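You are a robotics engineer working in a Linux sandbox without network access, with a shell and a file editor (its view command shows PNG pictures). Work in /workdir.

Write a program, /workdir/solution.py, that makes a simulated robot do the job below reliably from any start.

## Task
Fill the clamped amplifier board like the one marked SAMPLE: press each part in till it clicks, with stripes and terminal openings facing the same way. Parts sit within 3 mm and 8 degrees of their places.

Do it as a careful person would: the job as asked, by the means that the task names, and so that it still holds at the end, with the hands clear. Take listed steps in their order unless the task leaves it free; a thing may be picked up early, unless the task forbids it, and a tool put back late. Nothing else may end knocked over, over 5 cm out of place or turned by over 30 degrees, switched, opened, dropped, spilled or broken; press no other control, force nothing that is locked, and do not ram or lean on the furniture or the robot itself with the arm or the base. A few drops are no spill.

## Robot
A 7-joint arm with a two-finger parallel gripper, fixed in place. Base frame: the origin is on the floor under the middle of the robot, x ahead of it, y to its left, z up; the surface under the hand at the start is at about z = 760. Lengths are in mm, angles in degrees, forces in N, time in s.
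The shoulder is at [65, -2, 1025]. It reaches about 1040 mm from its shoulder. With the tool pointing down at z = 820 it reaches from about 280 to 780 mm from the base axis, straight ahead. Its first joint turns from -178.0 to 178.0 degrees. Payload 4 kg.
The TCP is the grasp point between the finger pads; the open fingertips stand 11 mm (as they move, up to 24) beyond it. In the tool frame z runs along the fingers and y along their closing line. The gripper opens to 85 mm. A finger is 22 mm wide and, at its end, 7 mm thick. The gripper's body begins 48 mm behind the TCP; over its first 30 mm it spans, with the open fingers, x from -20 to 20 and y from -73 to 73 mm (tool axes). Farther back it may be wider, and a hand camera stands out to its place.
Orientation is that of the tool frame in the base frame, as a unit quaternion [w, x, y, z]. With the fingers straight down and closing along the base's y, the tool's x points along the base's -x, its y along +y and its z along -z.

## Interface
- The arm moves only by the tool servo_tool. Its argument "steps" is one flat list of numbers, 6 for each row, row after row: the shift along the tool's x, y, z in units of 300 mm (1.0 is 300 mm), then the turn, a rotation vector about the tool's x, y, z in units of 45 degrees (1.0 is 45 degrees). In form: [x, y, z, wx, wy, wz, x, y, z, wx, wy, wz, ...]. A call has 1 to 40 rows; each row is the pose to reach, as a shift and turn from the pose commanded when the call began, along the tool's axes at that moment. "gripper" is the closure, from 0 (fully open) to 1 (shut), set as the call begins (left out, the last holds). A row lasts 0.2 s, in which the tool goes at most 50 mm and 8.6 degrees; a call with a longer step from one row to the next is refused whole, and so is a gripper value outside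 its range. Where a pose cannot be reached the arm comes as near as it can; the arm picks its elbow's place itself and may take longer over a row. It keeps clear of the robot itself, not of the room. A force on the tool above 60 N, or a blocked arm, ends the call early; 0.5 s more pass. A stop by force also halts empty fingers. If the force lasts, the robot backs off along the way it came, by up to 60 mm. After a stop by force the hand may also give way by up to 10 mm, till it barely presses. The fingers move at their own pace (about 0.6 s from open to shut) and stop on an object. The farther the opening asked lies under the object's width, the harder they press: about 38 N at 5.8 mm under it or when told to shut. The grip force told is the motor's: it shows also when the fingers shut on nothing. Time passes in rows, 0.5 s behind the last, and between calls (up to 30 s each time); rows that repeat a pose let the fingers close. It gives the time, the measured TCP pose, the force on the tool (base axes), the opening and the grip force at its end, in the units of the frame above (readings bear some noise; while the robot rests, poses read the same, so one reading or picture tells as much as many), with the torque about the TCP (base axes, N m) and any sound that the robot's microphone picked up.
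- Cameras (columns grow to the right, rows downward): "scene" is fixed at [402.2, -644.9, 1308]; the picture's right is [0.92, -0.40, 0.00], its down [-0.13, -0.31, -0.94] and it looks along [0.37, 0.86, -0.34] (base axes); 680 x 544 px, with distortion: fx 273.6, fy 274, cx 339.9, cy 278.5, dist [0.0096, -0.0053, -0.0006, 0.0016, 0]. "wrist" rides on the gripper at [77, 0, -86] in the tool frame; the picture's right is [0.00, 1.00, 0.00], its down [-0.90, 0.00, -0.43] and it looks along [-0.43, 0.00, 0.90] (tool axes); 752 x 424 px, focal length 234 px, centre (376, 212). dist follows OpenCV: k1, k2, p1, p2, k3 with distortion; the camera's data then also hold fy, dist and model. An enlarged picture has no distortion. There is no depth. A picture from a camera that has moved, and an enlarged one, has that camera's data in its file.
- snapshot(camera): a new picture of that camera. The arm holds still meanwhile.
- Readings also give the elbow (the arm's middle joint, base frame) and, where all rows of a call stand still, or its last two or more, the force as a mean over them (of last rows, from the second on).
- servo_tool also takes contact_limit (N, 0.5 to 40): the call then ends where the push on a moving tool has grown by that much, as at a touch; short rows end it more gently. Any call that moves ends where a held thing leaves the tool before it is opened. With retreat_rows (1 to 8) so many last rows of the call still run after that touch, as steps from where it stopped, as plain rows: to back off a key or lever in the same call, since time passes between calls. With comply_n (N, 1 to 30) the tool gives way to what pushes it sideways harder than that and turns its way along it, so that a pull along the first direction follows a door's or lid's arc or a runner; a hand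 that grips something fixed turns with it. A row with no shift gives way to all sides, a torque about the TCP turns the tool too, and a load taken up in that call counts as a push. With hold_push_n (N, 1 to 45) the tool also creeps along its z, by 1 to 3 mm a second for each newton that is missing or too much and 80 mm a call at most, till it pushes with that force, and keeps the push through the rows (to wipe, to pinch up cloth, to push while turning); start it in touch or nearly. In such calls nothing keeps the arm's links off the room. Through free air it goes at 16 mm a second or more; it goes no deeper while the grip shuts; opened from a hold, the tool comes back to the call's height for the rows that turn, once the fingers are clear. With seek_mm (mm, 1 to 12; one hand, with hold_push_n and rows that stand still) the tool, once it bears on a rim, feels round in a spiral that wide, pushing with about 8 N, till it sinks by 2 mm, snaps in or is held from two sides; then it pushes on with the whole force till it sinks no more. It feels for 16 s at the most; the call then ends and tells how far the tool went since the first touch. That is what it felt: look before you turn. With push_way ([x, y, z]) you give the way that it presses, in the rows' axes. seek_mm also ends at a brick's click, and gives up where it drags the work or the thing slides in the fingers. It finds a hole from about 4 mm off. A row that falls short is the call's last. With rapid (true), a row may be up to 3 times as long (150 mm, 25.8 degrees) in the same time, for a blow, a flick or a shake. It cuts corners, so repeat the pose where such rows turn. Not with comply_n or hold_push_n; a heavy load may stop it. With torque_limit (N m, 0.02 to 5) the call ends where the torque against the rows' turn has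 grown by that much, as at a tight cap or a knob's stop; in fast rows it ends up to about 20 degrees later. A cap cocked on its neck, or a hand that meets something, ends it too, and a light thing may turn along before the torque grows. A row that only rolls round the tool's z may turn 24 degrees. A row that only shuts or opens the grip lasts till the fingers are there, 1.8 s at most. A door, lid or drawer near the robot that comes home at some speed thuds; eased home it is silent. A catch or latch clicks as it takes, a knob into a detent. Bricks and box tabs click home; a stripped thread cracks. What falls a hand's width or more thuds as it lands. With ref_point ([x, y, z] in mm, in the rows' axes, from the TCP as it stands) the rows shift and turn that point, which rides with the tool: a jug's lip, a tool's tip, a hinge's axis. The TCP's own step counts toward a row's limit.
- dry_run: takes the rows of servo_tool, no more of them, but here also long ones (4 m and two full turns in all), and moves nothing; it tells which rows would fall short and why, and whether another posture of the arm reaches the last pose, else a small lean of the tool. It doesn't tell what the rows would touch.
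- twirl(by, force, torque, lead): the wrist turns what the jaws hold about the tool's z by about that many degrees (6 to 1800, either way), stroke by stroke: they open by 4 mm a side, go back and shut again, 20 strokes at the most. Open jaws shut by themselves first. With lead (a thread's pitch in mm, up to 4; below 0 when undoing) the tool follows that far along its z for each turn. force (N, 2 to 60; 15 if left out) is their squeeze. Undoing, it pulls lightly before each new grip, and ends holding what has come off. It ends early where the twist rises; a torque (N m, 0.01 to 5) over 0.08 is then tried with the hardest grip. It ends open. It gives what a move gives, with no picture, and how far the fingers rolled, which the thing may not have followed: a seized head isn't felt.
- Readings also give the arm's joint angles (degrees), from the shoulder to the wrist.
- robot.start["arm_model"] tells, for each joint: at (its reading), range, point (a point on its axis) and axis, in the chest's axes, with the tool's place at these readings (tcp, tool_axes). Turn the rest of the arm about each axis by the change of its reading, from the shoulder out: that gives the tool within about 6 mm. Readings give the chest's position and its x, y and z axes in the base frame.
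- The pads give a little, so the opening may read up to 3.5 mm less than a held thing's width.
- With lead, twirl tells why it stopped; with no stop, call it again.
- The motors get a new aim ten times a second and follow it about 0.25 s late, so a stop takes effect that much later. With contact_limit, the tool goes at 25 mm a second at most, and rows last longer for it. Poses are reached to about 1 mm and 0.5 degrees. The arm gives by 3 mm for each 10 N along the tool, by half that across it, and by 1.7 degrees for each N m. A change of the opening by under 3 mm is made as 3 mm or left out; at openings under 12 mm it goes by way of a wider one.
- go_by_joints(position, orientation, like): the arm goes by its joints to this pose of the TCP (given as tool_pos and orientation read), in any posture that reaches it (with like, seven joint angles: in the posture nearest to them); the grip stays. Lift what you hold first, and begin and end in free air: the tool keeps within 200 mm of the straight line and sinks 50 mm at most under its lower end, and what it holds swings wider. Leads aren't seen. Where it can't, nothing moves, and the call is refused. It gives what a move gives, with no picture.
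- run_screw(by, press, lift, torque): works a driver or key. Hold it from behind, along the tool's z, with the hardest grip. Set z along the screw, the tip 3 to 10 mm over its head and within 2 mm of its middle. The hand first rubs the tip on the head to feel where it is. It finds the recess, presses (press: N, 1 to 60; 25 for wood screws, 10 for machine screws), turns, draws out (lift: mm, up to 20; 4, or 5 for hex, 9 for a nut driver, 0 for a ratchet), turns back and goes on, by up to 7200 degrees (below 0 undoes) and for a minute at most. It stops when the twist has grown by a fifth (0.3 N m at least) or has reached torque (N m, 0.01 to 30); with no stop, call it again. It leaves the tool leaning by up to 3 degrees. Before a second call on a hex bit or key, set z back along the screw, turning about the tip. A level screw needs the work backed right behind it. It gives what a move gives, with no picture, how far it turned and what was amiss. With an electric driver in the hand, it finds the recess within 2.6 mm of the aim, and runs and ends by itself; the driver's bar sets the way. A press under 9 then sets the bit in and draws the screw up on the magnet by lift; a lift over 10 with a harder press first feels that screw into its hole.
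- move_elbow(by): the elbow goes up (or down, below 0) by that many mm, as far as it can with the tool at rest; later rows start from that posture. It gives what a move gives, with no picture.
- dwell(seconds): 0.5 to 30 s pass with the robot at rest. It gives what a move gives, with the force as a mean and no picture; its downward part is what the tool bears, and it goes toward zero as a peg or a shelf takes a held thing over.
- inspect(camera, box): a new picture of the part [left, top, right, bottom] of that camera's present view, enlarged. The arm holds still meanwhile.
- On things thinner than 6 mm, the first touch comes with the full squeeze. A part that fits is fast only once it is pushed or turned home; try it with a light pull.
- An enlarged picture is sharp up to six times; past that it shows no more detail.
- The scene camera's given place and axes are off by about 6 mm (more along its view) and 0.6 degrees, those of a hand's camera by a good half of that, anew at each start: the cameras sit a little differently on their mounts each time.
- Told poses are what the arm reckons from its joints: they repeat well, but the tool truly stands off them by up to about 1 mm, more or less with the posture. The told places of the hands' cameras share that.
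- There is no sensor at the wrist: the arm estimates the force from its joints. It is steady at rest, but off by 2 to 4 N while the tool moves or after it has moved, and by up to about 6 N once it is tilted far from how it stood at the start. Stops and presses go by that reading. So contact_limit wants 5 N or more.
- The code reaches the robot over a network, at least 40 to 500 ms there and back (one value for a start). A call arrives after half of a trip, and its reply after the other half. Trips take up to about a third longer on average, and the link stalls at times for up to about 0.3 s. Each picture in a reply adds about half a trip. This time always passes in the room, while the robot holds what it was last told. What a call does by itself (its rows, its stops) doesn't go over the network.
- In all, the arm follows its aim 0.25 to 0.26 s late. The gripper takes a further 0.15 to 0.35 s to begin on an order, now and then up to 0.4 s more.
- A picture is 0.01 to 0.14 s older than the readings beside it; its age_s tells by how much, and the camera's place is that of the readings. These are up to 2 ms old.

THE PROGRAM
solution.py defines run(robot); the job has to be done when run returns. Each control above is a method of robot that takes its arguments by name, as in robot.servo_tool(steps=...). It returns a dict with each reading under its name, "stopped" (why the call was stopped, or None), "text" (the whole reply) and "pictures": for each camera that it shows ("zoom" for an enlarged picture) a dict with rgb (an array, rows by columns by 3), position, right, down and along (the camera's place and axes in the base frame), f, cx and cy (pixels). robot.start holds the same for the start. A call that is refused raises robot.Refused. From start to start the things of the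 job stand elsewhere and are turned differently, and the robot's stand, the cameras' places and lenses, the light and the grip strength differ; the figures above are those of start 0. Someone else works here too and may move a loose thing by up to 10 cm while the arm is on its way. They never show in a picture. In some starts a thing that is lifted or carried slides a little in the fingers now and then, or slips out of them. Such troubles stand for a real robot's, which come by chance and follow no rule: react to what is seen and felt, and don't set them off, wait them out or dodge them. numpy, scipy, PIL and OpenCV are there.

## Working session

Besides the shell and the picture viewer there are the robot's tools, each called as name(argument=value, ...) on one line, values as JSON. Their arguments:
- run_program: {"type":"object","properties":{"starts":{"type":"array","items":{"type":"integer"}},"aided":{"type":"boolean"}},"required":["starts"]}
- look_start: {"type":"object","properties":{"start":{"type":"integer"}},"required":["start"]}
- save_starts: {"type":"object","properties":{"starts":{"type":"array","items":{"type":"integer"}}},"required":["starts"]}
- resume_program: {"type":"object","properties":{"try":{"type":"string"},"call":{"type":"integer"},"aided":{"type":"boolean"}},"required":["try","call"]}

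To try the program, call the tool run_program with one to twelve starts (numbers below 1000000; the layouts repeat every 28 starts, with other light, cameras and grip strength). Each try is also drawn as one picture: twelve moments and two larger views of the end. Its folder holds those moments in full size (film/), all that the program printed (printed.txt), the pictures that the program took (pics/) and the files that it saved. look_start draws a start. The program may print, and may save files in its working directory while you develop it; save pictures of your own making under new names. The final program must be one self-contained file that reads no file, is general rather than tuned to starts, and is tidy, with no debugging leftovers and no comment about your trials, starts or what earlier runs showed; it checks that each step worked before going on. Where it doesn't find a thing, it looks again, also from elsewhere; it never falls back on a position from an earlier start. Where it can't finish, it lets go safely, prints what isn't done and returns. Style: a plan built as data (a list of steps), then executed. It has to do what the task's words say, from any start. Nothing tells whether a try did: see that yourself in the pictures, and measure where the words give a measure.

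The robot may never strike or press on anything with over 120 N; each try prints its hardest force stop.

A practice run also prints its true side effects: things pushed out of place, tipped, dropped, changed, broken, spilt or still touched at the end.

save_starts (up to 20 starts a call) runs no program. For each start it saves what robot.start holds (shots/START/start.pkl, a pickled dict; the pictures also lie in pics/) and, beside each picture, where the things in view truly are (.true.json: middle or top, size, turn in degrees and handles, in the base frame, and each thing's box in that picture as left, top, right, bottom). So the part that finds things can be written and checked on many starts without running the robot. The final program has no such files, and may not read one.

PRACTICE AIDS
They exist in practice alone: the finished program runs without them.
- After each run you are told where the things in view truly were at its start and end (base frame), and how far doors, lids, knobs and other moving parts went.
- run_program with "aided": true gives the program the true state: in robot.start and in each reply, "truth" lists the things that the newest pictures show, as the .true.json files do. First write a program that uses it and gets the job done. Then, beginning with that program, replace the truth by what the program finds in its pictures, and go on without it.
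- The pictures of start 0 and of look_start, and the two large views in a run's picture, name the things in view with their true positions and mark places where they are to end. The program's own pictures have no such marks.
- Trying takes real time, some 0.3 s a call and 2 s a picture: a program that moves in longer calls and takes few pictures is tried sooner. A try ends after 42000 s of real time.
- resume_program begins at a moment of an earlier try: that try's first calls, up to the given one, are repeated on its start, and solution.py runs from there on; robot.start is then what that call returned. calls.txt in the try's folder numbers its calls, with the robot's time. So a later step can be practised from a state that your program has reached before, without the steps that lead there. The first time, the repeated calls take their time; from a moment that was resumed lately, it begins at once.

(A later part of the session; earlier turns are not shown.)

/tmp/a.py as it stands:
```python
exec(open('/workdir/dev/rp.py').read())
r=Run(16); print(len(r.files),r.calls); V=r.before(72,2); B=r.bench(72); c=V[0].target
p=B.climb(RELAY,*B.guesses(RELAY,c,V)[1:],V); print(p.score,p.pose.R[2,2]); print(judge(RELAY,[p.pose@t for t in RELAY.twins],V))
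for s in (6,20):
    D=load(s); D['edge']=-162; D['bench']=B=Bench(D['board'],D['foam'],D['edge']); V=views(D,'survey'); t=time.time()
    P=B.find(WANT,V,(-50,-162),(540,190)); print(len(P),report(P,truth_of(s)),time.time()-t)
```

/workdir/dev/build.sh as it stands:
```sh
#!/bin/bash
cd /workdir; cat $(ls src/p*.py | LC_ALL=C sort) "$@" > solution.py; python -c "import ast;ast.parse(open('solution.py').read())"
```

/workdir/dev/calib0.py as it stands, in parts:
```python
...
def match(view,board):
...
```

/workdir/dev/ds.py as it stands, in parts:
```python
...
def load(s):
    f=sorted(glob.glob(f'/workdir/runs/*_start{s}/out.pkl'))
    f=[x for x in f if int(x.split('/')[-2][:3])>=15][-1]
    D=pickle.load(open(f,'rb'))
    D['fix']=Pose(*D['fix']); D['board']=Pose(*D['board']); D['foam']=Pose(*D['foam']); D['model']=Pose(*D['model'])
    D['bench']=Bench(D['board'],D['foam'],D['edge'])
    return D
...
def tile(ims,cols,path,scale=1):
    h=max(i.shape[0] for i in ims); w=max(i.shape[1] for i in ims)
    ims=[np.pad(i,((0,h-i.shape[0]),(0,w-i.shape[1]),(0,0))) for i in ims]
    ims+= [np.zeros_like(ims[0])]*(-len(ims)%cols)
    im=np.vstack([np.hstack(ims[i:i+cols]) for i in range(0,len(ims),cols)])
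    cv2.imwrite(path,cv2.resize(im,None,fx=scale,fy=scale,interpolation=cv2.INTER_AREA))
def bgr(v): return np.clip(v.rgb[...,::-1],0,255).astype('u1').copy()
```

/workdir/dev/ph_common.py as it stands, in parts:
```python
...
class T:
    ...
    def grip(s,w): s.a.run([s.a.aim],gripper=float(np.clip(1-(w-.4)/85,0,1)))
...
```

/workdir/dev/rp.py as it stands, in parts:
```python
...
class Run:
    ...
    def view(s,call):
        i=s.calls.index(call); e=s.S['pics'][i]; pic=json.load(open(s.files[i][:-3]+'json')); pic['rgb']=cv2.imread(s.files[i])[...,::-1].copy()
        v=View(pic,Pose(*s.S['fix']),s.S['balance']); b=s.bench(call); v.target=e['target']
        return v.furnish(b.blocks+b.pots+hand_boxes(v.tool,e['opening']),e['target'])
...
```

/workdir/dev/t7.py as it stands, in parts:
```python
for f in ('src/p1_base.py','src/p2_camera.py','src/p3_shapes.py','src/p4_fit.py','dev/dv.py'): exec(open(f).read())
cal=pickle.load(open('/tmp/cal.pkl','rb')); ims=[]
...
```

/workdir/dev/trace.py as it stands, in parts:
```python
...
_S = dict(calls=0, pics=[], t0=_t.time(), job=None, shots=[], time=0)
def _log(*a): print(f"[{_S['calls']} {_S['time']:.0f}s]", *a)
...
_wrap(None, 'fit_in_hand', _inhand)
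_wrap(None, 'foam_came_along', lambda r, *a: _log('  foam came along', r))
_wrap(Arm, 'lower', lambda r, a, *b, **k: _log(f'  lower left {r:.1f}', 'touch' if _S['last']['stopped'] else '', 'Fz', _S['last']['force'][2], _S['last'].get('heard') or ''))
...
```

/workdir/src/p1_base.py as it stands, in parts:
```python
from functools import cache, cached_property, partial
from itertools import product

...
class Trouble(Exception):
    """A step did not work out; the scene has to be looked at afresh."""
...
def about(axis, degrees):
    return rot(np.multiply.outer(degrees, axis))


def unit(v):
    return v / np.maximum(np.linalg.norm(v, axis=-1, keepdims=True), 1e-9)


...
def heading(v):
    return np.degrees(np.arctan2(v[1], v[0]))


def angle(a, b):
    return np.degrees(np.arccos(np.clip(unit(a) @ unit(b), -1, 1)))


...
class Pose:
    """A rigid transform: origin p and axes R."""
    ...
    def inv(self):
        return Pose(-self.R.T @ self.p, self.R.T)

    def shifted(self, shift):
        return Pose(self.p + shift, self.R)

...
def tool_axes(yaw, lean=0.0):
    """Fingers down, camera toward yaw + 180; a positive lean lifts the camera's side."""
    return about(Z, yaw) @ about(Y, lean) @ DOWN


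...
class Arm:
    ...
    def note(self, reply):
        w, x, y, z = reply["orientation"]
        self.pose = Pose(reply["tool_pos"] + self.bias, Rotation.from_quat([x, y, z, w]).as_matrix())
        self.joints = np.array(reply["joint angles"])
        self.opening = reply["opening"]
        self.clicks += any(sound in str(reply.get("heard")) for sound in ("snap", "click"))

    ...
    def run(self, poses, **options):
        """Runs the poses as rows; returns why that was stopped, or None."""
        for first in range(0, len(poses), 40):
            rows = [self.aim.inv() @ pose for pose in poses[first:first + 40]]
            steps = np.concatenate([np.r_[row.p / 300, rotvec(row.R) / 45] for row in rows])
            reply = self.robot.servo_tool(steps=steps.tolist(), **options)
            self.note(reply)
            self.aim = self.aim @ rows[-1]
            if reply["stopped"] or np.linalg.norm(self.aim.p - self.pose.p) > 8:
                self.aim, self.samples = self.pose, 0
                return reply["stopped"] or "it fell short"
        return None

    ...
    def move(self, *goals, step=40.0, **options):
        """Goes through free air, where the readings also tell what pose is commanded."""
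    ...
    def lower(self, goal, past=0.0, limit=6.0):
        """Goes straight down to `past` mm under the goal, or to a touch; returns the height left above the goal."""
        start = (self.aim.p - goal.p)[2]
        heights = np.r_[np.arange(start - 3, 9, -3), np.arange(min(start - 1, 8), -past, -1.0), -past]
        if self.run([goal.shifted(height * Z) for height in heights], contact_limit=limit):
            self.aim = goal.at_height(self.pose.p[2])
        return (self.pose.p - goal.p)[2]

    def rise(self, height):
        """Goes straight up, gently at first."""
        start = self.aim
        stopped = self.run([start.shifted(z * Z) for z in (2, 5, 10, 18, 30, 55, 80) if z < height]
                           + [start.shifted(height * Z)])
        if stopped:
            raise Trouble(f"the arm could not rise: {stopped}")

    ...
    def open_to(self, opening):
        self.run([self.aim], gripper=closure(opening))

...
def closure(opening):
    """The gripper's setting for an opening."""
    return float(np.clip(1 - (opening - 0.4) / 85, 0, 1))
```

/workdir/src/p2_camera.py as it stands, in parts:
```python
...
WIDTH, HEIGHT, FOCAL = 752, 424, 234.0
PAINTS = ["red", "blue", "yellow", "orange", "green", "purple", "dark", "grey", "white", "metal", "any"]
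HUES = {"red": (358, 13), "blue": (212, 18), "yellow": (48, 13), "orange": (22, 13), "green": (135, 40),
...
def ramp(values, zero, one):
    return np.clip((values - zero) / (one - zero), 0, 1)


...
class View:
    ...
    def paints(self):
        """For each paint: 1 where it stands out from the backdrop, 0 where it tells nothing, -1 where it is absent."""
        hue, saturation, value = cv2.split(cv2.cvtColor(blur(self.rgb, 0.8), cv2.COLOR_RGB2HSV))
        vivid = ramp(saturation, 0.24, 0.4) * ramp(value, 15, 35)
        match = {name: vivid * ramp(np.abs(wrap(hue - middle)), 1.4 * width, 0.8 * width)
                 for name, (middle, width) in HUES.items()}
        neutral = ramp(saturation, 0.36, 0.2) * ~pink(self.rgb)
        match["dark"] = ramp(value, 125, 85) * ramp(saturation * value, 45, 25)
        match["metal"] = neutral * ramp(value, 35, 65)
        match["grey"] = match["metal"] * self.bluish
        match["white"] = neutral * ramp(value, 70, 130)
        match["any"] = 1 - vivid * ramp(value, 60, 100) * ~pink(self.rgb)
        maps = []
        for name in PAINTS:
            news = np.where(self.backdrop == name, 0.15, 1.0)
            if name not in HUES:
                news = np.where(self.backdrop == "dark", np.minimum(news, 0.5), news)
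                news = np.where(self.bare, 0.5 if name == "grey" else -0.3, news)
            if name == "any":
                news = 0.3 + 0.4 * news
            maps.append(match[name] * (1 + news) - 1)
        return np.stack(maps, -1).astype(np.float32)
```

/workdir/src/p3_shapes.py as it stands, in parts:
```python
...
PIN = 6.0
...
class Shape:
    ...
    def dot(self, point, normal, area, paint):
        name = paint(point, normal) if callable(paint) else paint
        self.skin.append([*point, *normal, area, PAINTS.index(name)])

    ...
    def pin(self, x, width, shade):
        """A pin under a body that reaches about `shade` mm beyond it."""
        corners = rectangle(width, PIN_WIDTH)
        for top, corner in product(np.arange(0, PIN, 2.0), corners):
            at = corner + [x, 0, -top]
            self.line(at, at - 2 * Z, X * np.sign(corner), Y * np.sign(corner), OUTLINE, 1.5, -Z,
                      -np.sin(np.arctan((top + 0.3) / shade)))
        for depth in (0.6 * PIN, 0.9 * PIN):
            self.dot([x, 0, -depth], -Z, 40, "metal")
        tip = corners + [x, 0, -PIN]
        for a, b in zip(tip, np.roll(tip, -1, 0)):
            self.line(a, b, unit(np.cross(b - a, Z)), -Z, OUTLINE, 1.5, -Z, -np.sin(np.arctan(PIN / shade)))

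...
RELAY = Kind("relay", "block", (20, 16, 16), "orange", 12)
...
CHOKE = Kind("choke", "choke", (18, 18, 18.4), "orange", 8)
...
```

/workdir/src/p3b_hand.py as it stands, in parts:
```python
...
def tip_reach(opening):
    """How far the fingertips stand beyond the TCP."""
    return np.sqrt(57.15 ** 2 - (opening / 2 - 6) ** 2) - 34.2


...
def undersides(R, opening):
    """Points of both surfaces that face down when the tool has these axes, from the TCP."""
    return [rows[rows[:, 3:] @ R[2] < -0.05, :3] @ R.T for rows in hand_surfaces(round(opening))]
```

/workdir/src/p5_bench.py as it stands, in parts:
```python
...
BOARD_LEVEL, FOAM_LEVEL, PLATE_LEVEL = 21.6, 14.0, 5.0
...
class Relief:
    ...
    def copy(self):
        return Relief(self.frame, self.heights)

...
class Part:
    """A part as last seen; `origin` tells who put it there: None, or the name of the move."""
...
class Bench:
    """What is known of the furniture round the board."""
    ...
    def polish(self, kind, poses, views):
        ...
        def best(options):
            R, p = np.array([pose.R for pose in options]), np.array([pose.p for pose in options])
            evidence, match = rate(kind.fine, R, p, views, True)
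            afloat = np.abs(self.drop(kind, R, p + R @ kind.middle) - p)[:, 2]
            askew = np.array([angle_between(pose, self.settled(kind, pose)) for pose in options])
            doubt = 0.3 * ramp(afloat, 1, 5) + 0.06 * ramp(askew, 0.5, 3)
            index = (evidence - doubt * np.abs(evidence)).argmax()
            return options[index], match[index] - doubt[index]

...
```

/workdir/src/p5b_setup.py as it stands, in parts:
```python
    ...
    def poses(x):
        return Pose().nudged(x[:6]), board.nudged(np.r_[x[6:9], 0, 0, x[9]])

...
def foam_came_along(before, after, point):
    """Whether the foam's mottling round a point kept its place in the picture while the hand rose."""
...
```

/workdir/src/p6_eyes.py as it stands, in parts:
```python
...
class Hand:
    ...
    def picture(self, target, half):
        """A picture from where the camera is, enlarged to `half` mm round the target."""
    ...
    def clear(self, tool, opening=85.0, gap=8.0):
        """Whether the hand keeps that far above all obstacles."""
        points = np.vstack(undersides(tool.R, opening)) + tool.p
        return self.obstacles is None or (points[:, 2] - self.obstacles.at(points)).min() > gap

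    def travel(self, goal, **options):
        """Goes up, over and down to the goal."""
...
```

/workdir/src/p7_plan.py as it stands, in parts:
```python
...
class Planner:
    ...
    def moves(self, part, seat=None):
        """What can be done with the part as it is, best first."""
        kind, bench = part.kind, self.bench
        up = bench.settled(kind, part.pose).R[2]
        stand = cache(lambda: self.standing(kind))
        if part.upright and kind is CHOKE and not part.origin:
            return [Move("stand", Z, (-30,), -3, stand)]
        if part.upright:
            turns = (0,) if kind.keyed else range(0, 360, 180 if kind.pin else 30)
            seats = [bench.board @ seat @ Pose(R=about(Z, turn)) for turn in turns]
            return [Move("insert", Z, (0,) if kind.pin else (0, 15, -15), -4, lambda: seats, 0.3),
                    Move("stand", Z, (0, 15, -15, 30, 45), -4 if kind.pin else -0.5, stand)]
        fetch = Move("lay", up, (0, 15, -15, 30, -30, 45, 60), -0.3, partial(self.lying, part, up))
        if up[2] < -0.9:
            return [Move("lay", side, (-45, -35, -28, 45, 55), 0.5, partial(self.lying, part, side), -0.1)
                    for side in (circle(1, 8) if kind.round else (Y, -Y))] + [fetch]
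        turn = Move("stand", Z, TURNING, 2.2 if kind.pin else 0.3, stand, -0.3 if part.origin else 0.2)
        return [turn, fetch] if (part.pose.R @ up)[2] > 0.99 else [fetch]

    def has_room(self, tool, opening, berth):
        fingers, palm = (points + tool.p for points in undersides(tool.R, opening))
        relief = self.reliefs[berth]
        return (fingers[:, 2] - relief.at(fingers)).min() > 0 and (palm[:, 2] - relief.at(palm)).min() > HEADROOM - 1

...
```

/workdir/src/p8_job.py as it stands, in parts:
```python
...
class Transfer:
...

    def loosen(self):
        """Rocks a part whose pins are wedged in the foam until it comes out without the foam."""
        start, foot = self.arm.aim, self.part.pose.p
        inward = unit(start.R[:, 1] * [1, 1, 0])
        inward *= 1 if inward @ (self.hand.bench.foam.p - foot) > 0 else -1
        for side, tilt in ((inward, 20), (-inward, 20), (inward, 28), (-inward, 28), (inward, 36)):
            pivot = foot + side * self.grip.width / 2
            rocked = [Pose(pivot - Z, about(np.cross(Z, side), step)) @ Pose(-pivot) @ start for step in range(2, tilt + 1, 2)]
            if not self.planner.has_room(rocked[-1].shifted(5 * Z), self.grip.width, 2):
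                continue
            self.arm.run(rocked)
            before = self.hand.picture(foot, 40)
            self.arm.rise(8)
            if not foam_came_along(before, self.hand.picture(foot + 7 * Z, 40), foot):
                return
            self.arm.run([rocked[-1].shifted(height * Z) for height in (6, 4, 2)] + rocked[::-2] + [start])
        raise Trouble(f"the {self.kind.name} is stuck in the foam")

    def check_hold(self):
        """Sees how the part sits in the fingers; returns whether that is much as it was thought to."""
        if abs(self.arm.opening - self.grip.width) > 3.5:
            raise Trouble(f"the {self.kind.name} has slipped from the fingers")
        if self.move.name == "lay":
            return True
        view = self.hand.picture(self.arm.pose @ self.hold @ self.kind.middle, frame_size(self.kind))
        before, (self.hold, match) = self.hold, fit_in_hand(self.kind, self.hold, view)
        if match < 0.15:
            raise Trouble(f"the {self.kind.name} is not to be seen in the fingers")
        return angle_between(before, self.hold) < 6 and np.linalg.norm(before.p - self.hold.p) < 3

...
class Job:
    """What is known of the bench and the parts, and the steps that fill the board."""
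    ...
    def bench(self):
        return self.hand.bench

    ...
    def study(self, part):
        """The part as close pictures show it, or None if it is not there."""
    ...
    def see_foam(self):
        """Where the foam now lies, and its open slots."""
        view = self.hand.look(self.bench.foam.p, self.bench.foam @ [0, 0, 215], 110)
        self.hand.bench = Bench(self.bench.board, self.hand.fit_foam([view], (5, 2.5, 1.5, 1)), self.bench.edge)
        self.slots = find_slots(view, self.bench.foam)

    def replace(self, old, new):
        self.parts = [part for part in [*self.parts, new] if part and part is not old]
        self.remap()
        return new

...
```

```bash
cd /workdir && python - <<'E'
s=open('src/p3_shapes.py').read()
s=s.replace('''        for depth in (0.6 * PIN, 0.9 * PIN):
            self.dot([x, 0, -depth], -Z, 40, "metal")''','''        for depth in (0.6 * PIN, 0.9 * PIN) if self.pitch < 2 else ():
            self.dot([x, 0, -depth], -Z, 40, "pin")''')
open('src/p3_shapes.py','w').write(s)
s=open('src/p2_camera.py').read()
s=s.replace('"white", "metal", "any"]','"white", "metal", "pin", "any"]')
s=s.replace('''        match["white"] = neutral * ramp(value, 70, 130)''','''        match["white"] = match["pin"] = neutral * ramp(value, 70, 130)''')
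s=s.replace('''            if name == "any":
                news = 0.3 + 0.4 * news
''','''            news = {"any": 0.3 + 0.4 * news, "pin": 0}.get(name, news)
''')
open('src/p2_camera.py','w').write(s)
s=open('src/p5_bench.py').read()
s=s.replace("doubt = 0.3 * ramp(afloat, 1, 5) + 0.06 * ramp(askew, 0.5, 3)","doubt = 0.3 * ramp(afloat, 1, 5) + 0.06 * ramp(askew, 0.5, 3) + 0.04 * (R[:, 2, 2] < -0.7)")
open('src/p5_bench.py','w').write(s)
E
python /tmp/a.py; dev/build.sh dev/trace.py
```

```text
31 [12, 14, 16, 18, 20, 22, 24, 26, 28, 30, 32, 34, 36, 38, 40, 42, 44, 46, 48, 50, 52, 54, 56, 58, 60, 62, 64, 66, 68, 70, 72]
1.0376381395972027 0.9999999999912063
(array([135.05, 135.05, 113.41, 113.41, 125.4 , 125.4 , 122.61, 122.61]), array([1.04, 1.04, 0.77, 0.77, 0.88, 0.88, 0.85, 0.85]))
29 ['red fus 0.58 t90 d=1.3 dt=0', 'red fus 0.57 t79 (no truth)', 'red fus 0.46 t70 (no truth)', 'red fus 0.33 t6 (no truth)', 'large c 0.45 t89 (no truth)', 'large c 0.31 t90 (no truth)', 'large c 0.31 t95 (no truth)', 'heat si 0.37 t170 (no truth)', 'termina 0.45 t85 (no truth)', 'termina 0.37 t85 (no truth)', 'termina 0.36 t90 (no truth)'] 24.79799795150757
28 ['red fus 0.52 t74 (no truth)', 'red fus 0.31 t90 (no truth)', 'green c 0.58 t90 d=0.7 dt=0', 'green c 0.57 t91 d=0.9 dt=1', 'large c 0.58 t0 (no truth)', 'large c 0.39 t90 (no truth)', 'large c 0.34 t89 (no truth)', 'large c 0.32 t88 (no truth)', 'heat si 0.51 t152 (no truth)', 'heat si 0.42 t103 (no truth)', 'heat si 0.38 t94 (no truth)', 'termina 0.41 t102 (no truth)', 'termina 0.38 t90 (no truth)'] 34.747724533081055
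```

run_program(starts=[6])

```text
start 6: the program ran to its end; ended at 159 s after 97 calls; force stops 0; side effects: pcb relay is still touched; picture: runs/017_start6/film.png
truly, at the start (base frame, mm): red plug fuse middle [747.0, 135.0, 763.0], turned -39.0 degrees; blue plug fuse middle [657.0, 146.0, 763.0], turned -109.0 degrees; yellow film capacitor middle [435.0, 332.0, 765.0], turned -116.0 degrees; yellow film capacitor middle [496.0, 173.0, 765.0], turned -46.0 degrees; grey terminal block middle [340.0, 321.0, 766.0], turned -75.0 degrees; grey terminal block middle [714.0, 98.0, 766.0], turned 143.0 degrees; orange relay middle [526.0, 246.0, 780.0], turned -135.0 degrees; orange relay middle [421.0, 226.0, 768.0], turned 82.0 degrees; copper choke middle [508.0, 278.0, 780.0], turned 71.0 degrees; copper choke middle [693.0, 178.0, 769.0], turned -66.0 degrees; slim green capacitor middle [535.0, 159.0, 766.0], turned 78.0 degrees; slim green capacitor middle [459.0, 197.0, 766.0], turned -114.0 degrees; slim purple capacitor middle [497.0, 479.0, 766.0], turned -63.0 degrees; slim purple capacitor middle [628.0, 96.0, 766.0], turned -59.0 degrees; heat sink middle [729.0, 219.0, 771.0], turned -123.0 degrees; large black capacitor middle [517.0, 412.0, 772.0], turned 135.0 degrees
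truly, at the end (base frame, mm): blue plug fuse middle [657.0, 146.0, 763.0], turned -109.0 degrees; yellow film capacitor middle [435.0, 332.0, 765.0], turned -116.0 degrees; yellow film capacitor middle [496.0, 173.0, 765.0], turned -46.0 degrees; grey terminal block middle [340.0, 321.0, 766.0], turned -75.0 degrees; grey terminal block middle [714.0, 98.0, 766.0], turned 143.0 degrees; orange relay middle [529.0, 242.0, 813.0], turned -134.0 degrees; orange relay middle [421.0, 226.0, 768.0], turned 82.0 degrees; copper choke middle [509.0, 278.0, 780.0], turned 71.0 degrees; copper choke middle [693.0, 178.0, 769.0], turned -66.0 degrees; slim green capacitor middle [535.0, 159.0, 766.0], turned 78.0 degrees; slim green capacitor middle [459.0, 197.0, 766.0], turned -114.0 degrees; slim purple capacitor middle [497.0, 479.0, 766.0], turned -63.0 degrees; slim purple capacitor middle [628.0, 96.0, 766.0], turned -59.0 degrees; heat sink middle [729.0, 219.0, 771.0], turned -123.0 degrees; large black capacitor middle [517.0, 412.0, 772.0], turned 135.0 degrees; large black capacitor middle [598.0, 394.0, 772.0], turned 23.0 degrees
[34 54s] sample l5 l7 h7 c6 c6 r6 b6 g6 p6 p6 g5 f7 f7 t4 r7 r8 t4 k9 k7
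[68 115s] study red fuse at [228.7  31.  -11.6] tilt 90 score 0.89 moved 0.3 1
[72 121s] study heat sink at [154.   79.5  -4.1] tilt 90 score 0.89 moved 4.3 173
[72 121s] found 19 missing [] low []
[76 127s] study relay at [ -5.8 -44.4   8. ] tilt 0 score 0.97 moved 0.4 1
[76 127s] PLAN insert relay lean 0 w 16.0 open 20.0 merit 0.57
[79 132s]   hover match 1.03 shift [-0.2  0.   0. ] J [ 20.  43. -13.  86.  11.  53.   9.]
[80 136s]   lower left -0.2  Fz -0.2 
[81 137s]   took 15.9 F [-0.1, -0.2, -0.2]
[85 141s]   foam came along True
[90 148s]   foam came along True
[95 157s]   foam came along False
 "solution.py", line 1855, in fill
    step()
    ~~~~^^
  File "solution.py", line 1684, in bring
    self.hand.travel(self.tool.shifted(HOVER * Z))
    ~~~~~~~~~~~~~~~~^^^^^^^^^^^^^^^^^^^^^^^^^^^^^^
  File "solution.py", line 1329, in travel
    self.arm.move(*legs, goal, **options)
    ~~~~~~~~~~~~~^^^^^^^^^^^^^^^^^^^^^^^^
  File "solution.py", line 217, in move
    stopped = self.run(self.way(goals, step), **options)
  File "solution.py", line 192, in run
    reply = self.robot.servo_tool(steps=steps.tolist(), **options)
  File "solution.py", line 1884, in g
    rep = f(**k); _S['last'] = rep; _S['time'] = rep.get('time_s', _S['time'])
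           ~~~~~~~~~~~~^^
Refused: row 1 steps farther than a row can; nothing moved

END fitted 0 real s 219
```

```bash
cd /workdir && tail -n 22 runs/017_start6/calls.txt | cut -c1-150; cat > /tmp/a.py <<'E'
exec(open('/workdir/dev/rp.py').read())
r=Run(17); ims=[bgr(r.view(c)) for c in r.calls[-6:]]; print(r.calls[-6:]); tile(ims,2,'/tmp/o.png',.8)
E
python /tmp/a.py
```

```text
75 127.0 s servo_tool
76 127.0 s inspect
77 129.9 s move_elbow
78 131.8 s servo_tool
79 131.9 s inspect
80 135.7 s servo_tool
81 137.1 s servo_tool
82 139.7 s servo_tool
83 139.8 s inspect
84 141.0 s servo_tool
85 141.2 s inspect
86 143.7 s servo_tool
87 147.1 s servo_tool
88 147.1 s inspect
89 148.4 s servo_tool
90 148.4 s inspect
91 151.6 s servo_tool
92 155.7 s servo_tool
93 155.8 s inspect
94 157.1 s servo_tool
95 157.1 s inspect
96 158.7 s servo_tool
[83, 85, 88, 90, 93, 95]
```

View /tmp/o.png

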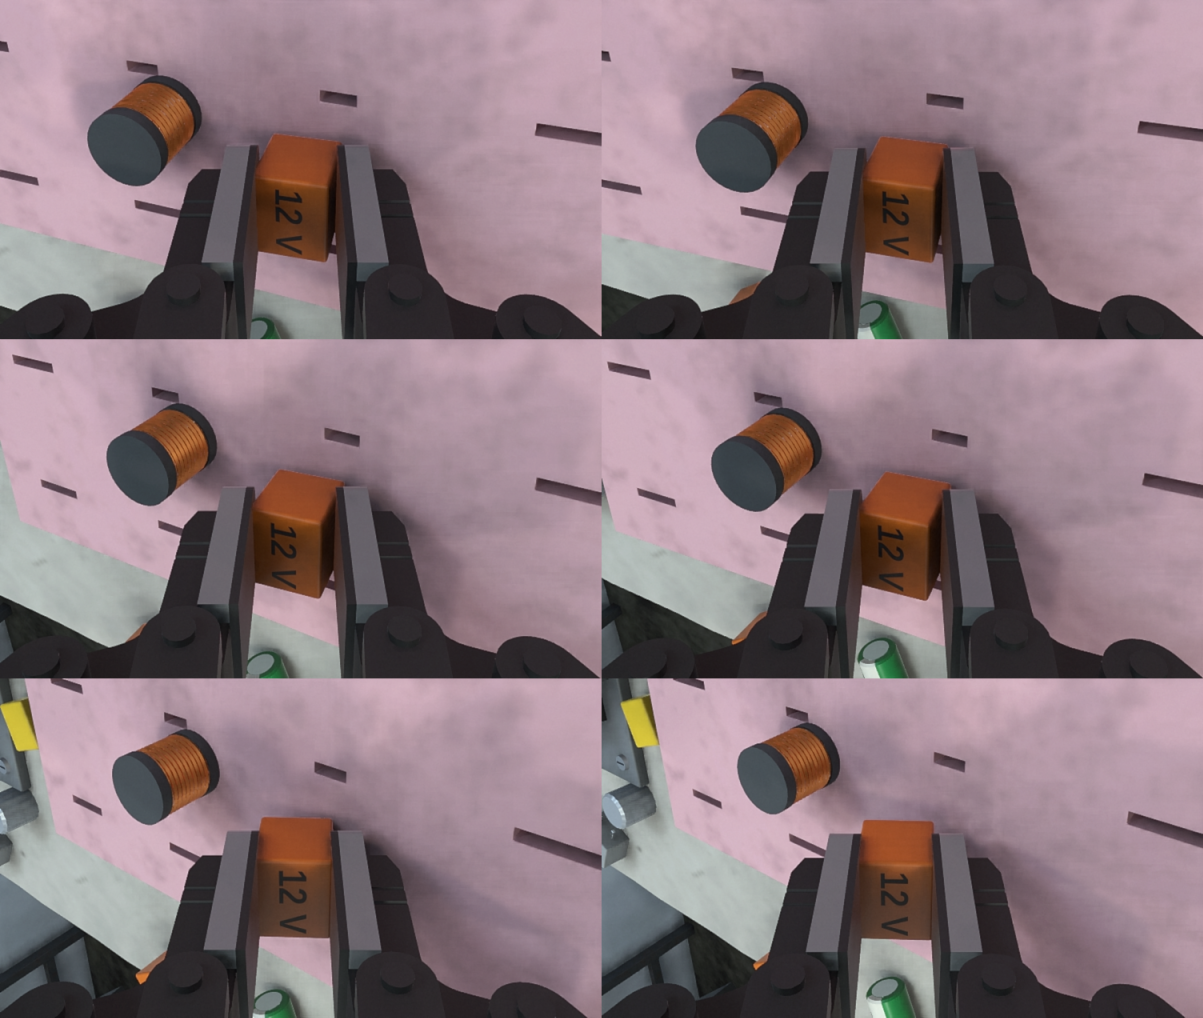

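```bash
cd /workdir && python - <<'E'
s=open('src/p1_base.py').read()
s=s.replace("self.aim = self.aim @ rows[-1]","self.aim = poses[first + len(rows) - 1]")
open('src/p1_base.py','w').write(s)
s=open('src/p7_plan.py').read()
s=s.replace('''(0,) if kind.pin else (0, 15, -15), -4, lambda''','''(0,) if kind.pin else (0, 15, -15), -3, lambda''').replace("-4 if kind.pin else -0.5","-3 if kind.pin else -0.5")
open('src/p7_plan.py','w').write(s)
s=open('src/p8_job.py').read()
a=s.index('    def loosen(self)'); b=s.index('    def check_hold')
s=s[:a]+'''    def loosen(self):
        """Levers out a part whose pins are wedged in the foam, with a finger holding the foam down."""
        start, foot, foam = self.arm.aim, self.part.pose.p, self.hand.bench.foam
        inward = unit(start.R[:, 1] * [1, 1, 0])
        inward *= 1 if inward @ (foam.p - foot) > 0 else -1

        def rocked(side, tilt):
            pivot = foot + side * self.grip.width / 2
            tool = Pose(pivot - Z, about(np.cross(Z, side), tilt)) @ Pose(-pivot) @ start
            lowest = tool.p[2] + undersides(tool.R, self.grip.width)[0][:, 2].min()
            return tool.shifted(max(foam.p[2] - 2 - lowest, 0) * Z)
        for side, least in product((inward, -inward), (26, 38)):
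            way = [rocked(side, tilt) for tilt in range(2, 42, 2)]
            way = list(takewhile(lambda tool: self.planner.has_room(tool.shifted(3 * Z), self.grip.width, 1), way))
            if len(way) < 9:
                continue
            done = min(least // 2, len(way))
            self.arm.run(way[:done])
            while self.arm.opening > self.grip.width + 1 and done < len(way):
                self.arm.run(way[done:done + 2])
                done += 2
            before, top = self.hand.picture(foot, 40), self.arm.aim
            self.arm.rise(8)
            if not foam_came_along(before, self.hand.picture(foot + 7 * Z, 40), foot):
                return
            self.arm.run([top.shifted(height * Z) for height in (6, 4, 2)] + way[:done][::-2] + [start])
        raise Trouble(f"the {self.kind.name} is stuck in the foam")

'''+s[b:]
open('src/p8_job.py','w').write(s)
s=open('src/p1_base.py').read()
s=s.replace("from itertools import product","from itertools import product, takewhile")
open('src/p1_base.py','w').write(s)
s=open('dev/trace.py').read()
s=s.replace("_log('  foam came along', r))","_log('  foam came along', r, 'tilt %.0f' % angle(_S['job'].arm.aim.R[:, 2], -Z), _S['job'].arm.opening))")
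open('dev/trace.py','w').write(s)
E
dev/build.sh dev/trace.py
```

```text
(no output)
```

run_program(starts=[6])

```text
start 6: the program ran to its end; ended at 204 s after 114 calls; force stops 0; side effects: none; picture: runs/018_start6/film.png
truly, at the start (base frame, mm): red plug fuse middle [747.0, 135.0, 763.0], turned -39.0 degrees; blue plug fuse middle [657.0, 146.0, 763.0], turned -109.0 degrees; yellow film capacitor middle [435.0, 332.0, 765.0], turned -116.0 degrees; yellow film capacitor middle [496.0, 173.0, 765.0], turned -46.0 degrees; grey terminal block middle [340.0, 321.0, 766.0], turned -75.0 degrees; grey terminal block middle [714.0, 98.0, 766.0], turned 143.0 degrees; orange relay middle [526.0, 246.0, 780.0], turned -135.0 degrees; orange relay middle [421.0, 226.0, 768.0], turned 82.0 degrees; copper choke middle [508.0, 278.0, 780.0], turned 71.0 degrees; copper choke middle [693.0, 178.0, 769.0], turned -66.0 degrees; slim green capacitor middle [535.0, 159.0, 766.0], turned 78.0 degrees; slim green capacitor middle [459.0, 197.0, 766.0], turned -114.0 degrees; slim purple capacitor middle [497.0, 479.0, 766.0], turned -63.0 degrees; slim purple capacitor middle [628.0, 96.0, 766.0], turned -59.0 degrees; heat sink middle [729.0, 219.0, 771.0], turned -123.0 degrees; large black capacitor middle [517.0, 412.0, 772.0], turned 135.0 degrees
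truly, at the end (base frame, mm): blue plug fuse middle [657.0, 146.0, 763.0], turned -109.0 degrees; yellow film capacitor middle [426.0, 337.0, 765.0], turned -135.0 degrees; yellow film capacitor middle [496.0, 173.0, 765.0], turned -46.0 degrees; grey terminal block middle [340.0, 321.0, 766.0], turned -75.0 degrees; grey terminal block middle [714.0, 98.0, 766.0], turned 143.0 degrees; orange relay middle [316.0, 479.0, 788.0], turned -45.0 degrees; orange relay middle [421.0, 226.0, 768.0], turned 82.0 degrees; copper choke middle [494.0, 283.0, 781.0], turned 70.0 degrees; copper choke middle [693.0, 178.0, 769.0], turned -66.0 degrees; slim green capacitor middle [520.0, 155.0, 767.0], turned -180.0 degrees; slim green capacitor middle [459.0, 197.0, 766.0], turned -114.0 degrees; slim purple capacitor middle [628.0, 96.0, 766.0], turned -59.0 degrees; heat sink middle [729.0, 219.0, 771.0], turned -123.0 degrees; large black capacitor middle [509.0, 421.0, 772.0], turned 135.0 degrees; ribbed silver knob middle [519.0, 118.0, 767.0], turned 152.0 degrees; ribbed silver knob middle [384.0, 319.0, 767.0], turned -57.0 degrees
[34 54s] sample l5 l6 h7 c6 c6 r6 b6 g6 p6 p6 g6 f7 f7 t4 r7 r8 t4 k9 k7
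[68 114s] study terminal block at [230.9 -12.6  -9.1] tilt 91 score 0.73 moved 0.3 1
[72 119s] study red fuse at [228.6  30.6 -11.5] tilt 90 score 0.92 moved 0.4 2
[72 119s] found 19 missing [] low []
[76 126s] study relay at [ -6.2 -44.2   8. ] tilt 0 score 1.01 moved 0.1 180
[76 126s] PLAN insert relay lean 0 w 16.0 open 20.0 merit 0.58
[79 133s]   hover match 1.04 shift [ 0.  -0.2  0. ] J [  9.  47. -32.  86.  28.  56.  -5.]
[80 137s]   lower left 0.4  Fz -0.6 
[81 138s]   took 15.9 F [-0.6, -0.3, -0.7]
[88 146s]   foam came along False tilt 38 16.5
[91 152s]   in hand match 0.75 shift [0.7 0.2 1.1] turn [ 0.5  2.2 -0.3]
[93 156s]   lower left 7.1 touch Fz -0.9 
[94 164s]   seek [0.1, 0.4, -1.7] snap 2: it sank and bears again, or is held from two sides;  Fz 1.1
[94 164s]   INSERTED relay click off [-1.5  0.7  1.7]
[98 171s] foam [263.3 -12.   -7.6] -0.3 slots 12
[102 175s] study choke at [-41.5 -33.4   8.5] tilt 0 score 1.15 moved 6.3 44
[102 175s] PLAN stand choke lean 30 w 18.0 open 26.0 merit 0.60
[105 182s]   hover match 1.12 shift [-0.2  0.3 -0. ] J [52. 45.  4. 90. 34. 53. 62.]
[106 186s]   lower left -0.8  Fz -1.5 
[107 187s]   took 17.7 F [-3.3, -0.1, -1.5]
[108 191s] STOP servo_tool stopped in row 13: the held thing left the tool; the commanded pose is now the measured one ['the held thing left the tool; the commanded pose is now the measured one'] [48.1, 63.5, 0.2, 59.2, 28.8, 84.7, 83.3]
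[111 192s]   foam came along False tilt 38 0.0
[114 204s] TROUBLE the choke has slipped from the fingers
Traceback (most recent call last):
  File "solution.py", line 1952, in run
    try: _run(_Robot(robot))
         ~~~~^^^^^^^^^^^^^^^
  File "solution.py", line 1880, in run
    job.fill(place)
    ~~~~~~~~^^^^^^^
  File "solution.py", line 1865, in fill
    step()
    ~~~~^^
  File "solution.py", line 1695, in bring
    if self.check_hold():
       ~~~~~~~~~~~~~~~^^
  File "solution.py", line 1681, in check_hold
    raise Trouble(f"the {self.kind.name} has slipped from the fingers")
<run_path>.Trouble: the choke has slipped from the fingers

END fitted 1 real s 248
```

```bash
cd /workdir
cat > dev/res.py <<'E'

import pickle, glob
np.set_printoptions(suppress=True, linewidth=200, precision=2)
def restore(robot, n, start):
    st = dict(pickle.load(open(f'/workdir/shots/{start % 28}/start.pkl', 'rb'))); st.update(robot.start); robot.start = st
    S = pickle.load(open(glob.glob(f'/workdir/runs/{n:03d}_start{start}')[0] + '/state.pkl', 'rb'))
    job = Job(robot); h = job.hand; h.correction = Pose(*S['fix']); h.balance = S['balance']
    board = Pose(*S['board']); h.table = board.p[2] - BOARD_LEVEL
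    h.bench = Bench(board, Pose(*[p for p in S['pics'] if p['foam']][5]['foam']), S['edge']); h.obstacles = h.bench.relief
    last = {}; note = h.arm.note
    def n2(r): last.clear(); last.update(r); note(r)
    h.arm.note = n2
    return job, h, h.arm, last
def gal(views, name='g.jpg', cols=3, k=.6):
    L = [cv2.resize(np.clip(v.rgb[..., ::-1], 0, 255).astype('u1'), None, fx=k, fy=k, interpolation=cv2.INTER_AREA) for v in views]
    L += [0 * L[0]] * (-len(L) % cols); cv2.imwrite(name, np.vstack([np.hstack(L[i:i + cols]) for i in range(0, len(L), cols)]))
E
cat > dev/e1.py <<'E'
def run(robot):
    job, h, a, last = restore(robot, 18, 6); V = []
    for kind, at, yaw in ((RELAY, [-6.2, -44.2, 0], -90), (CHOKE, [-42, -35, 0], 116)):
        job.see_foam(); f = h.bench.foam; print('foam', h.bench.board.inv() @ f.p, heading(f.R[:, 0]))
        part = job.study(Part(kind, f @ Pose(at, about(Z, yaw)), origin='x')); foot = part.pose.p.copy(); foot[2] = f.p[2]
        way = part.pose.R[:, 0] if kind is RELAY else f.R[:, 1]
        way = way * np.sign(way @ f.R[:, 1])          # the camera's side = toward the foam's middle
        R = tool_axes(heading(way) + 180); w = kind.depth; tip = tip_reach(w)
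        start = Pose(foot - 5 * way + (tip + .3) * Z, R)
        h.travel(start.shifted(30 * Z), gripper=closure(w + 8)); print('left', a.lower(start)); a.run([a.aim], gripper=1.0); start = a.aim
        C = foot + 4 * Z; axis = np.cross(Z, -way)
        def lever(t):
            tool = Pose(C, about(axis, t)) @ Pose(-C) @ start
            return tool.shifted((f.p[2] - 2 - tool.p[2] - undersides(tool.R, w)[0][:, 2].min()) * Z)
        for t in range(4, 44, 4):
            s = a.run([lever(t - 2), lever(t), lever(t)]); print(t, 'F', R.T @ last['force'], 'T', R.T @ last['torque'], a.opening, 'dz', (a.pose.p - a.aim.p)[2].round(1), s or '')
            if t in (20, 40): V.append(h.picture(foot, 30))
        a.rise(8); V.append(h.picture(foot + 7 * Z, 30)); print('along', foam_came_along(V[-2], V[-1], foot))
        a.rise(20); a.move(Pose(f @ [70 if kind is RELAY else 30, 0, 50], R)); a.lower(Pose(f @ [70 if kind is RELAY else 30, 0, tip + 2], R)); a.open_to(40); a.rise(60)
    job.see_foam(); f = h.bench.foam; print('foam', h.bench.board.inv() @ f.p, heading(f.R[:, 0]))
    gal(V)
E
dev/build.sh dev/res.py dev/e1.py
```

```text
(no output)
```

resume_program(try="018_start6", call=75)

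```text
start 6: the program ran to its end; ended at 207 s after 58 calls; force stops 0; side effects: fuse was pushed out of place; picture: runs/019_start6/film.png
truly, at the start (base frame, mm): red plug fuse middle [747.0, 135.0, 763.0], turned -39.0 degrees; blue plug fuse middle [657.0, 146.0, 763.0], turned -109.0 degrees; yellow film capacitor middle [435.0, 332.0, 765.0], turned -116.0 degrees; yellow film capacitor middle [496.0, 173.0, 765.0], turned -46.0 degrees; grey terminal block middle [340.0, 321.0, 766.0], turned -75.0 degrees; grey terminal block middle [714.0, 98.0, 766.0], turned 143.0 degrees; orange relay middle [526.0, 246.0, 780.0], turned -135.0 degrees; orange relay middle [421.0, 226.0, 768.0], turned 82.0 degrees; copper choke middle [508.0, 278.0, 780.0], turned 71.0 degrees; copper choke middle [693.0, 178.0, 769.0], turned -66.0 degrees; slim green capacitor middle [535.0, 159.0, 766.0], turned 78.0 degrees; slim green capacitor middle [459.0, 197.0, 766.0], turned -114.0 degrees; slim purple capacitor middle [497.0, 479.0, 766.0], turned -63.0 degrees; slim purple capacitor middle [628.0, 96.0, 766.0], turned -59.0 degrees; heat sink middle [729.0, 219.0, 771.0], turned -123.0 degrees; large black capacitor middle [517.0, 412.0, 772.0], turned 135.0 degrees
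truly, at the end (base frame, mm): red plug fuse middle [747.0, 135.0, 763.0], turned -39.0 degrees; yellow film capacitor middle [434.0, 333.0, 765.0], turned -116.0 degrees; yellow film capacitor middle [496.0, 173.0, 765.0], turned -46.0 degrees; grey terminal block middle [340.0, 321.0, 766.0], turned -75.0 degrees; grey terminal block middle [714.0, 98.0, 766.0], turned 143.0 degrees; orange relay middle [686.0, 191.0, 786.0], turned -135.0 degrees; orange relay middle [421.0, 226.0, 768.0], turned 82.0 degrees; copper choke middle [586.0, 254.0, 783.0], turned 68.0 degrees; copper choke middle [746.0, 163.0, 769.0], turned 41.0 degrees; slim green capacitor middle [531.0, 156.0, 766.0], turned 176.0 degrees; slim green capacitor middle [459.0, 197.0, 766.0], turned -114.0 degrees; slim purple capacitor middle [628.0, 96.0, 766.0], turned -59.0 degrees; heat sink middle [775.0, 181.0, 771.0], turned -139.0 degrees; large black capacitor middle [517.0, 413.0, 772.0], turned 135.0 degrees; large black capacitor middle [622.0, 410.0, 772.0], turned 60.0 degrees; ribbed silver knob middle [519.0, 118.0, 767.0], turned 152.0 degrees
foam [270.88 -11.4   -7.6 ] -45.19678475514062
left -0.6953603583248196
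4 F [-0.26  3.04 -5.  ] T [ 0.28 -0.56 -0.04] 15.9 dz 2.5 
8 F [-2.29  1.81 -7.9 ] T [ 0.19 -0.75 -0.05] 15.9 dz 3.5 
12 F [ -3.42   1.79 -10.3 ] T [ 0.12 -0.92 -0.05] 15.9 dz 4.5 
16 F [ -3.36   2.14 -11.9 ] T [ 0.24 -0.8  -0.16] 15.9 dz 5.8 
20 F [ -0.28  -0.43 -16.6 ] T [-0.03 -0.59  0.05] 15.9 dz 7.1 
24 F [  0.62   1.21 -18.4 ] T [ 0.09 -0.97  0.09] 15.9 dz 7.6 
28 F [  3.38   1.04 -10.2 ] T [ 0.39 -0.64 -0.11] 15.9 dz 4.5 
32 F [ 2.64 -1.87 -6.6 ] T [ 0.   -0.5   0.11] 15.9 dz 2.8 
36 F [ 0.01 -0.85 -4.4 ] T [ 0.05 -0.06 -0.08] 15.9 dz 1.7 
40 F [-0.71  0.13 -4.8 ] T [ 0.12 -0.1  -0.21] 15.9 dz 1.5 
along False
foam [270.19  -7.57  -7.6 ] -44.898325280815776
left 0.13348208595152755
4 F [ 0.07  0.5  -6.4 ] T [ 0.51 -0.07 -0.06] 17.7 dz 2.7 
8 F [ 0.07 -0.78 -6.3 ] T [-0.08 -0.19  0.02] 17.7 dz 2.0 
12 F [ 0.14 -0.57 -4.6 ] T [-0.2  -0.16  0.07] 17.7 dz 1.9 
16 F [ 0.07  0.92 -4.8 ] T [ 0.06 -0.16 -0.03] 17.7 dz 1.8 
20 F [-0.64  1.06 -5.6 ] T [-0.34  0.01  0.14] 17.7 dz 2.0 
24 F [ 1.7  -0.28 -5.4 ] T [-0.22 -0.33  0.02] 17.7 dz 1.7 
28 F [ 0.35  0.78 -5.9 ] T [ 0.33 -0.36 -0.11] 17.7 dz 1.7 
32 F [ 0.43 -0.56 -8.  ] T [ 0.13 -0.2  -0.17] 17.7 dz 1.9 
36 F [ 0.92  0.5  -5.4 ] T [ 0.18 -0.26 -0.02] 17.7 dz 1.7 
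40 F [ 1.2  -0.63 -6.6 ] T [-0.12 -0.36  0.14] 17.7 dz 1.8 
along True
foam [271.02  -8.87  -7.6 ] -45.39687003540525
```

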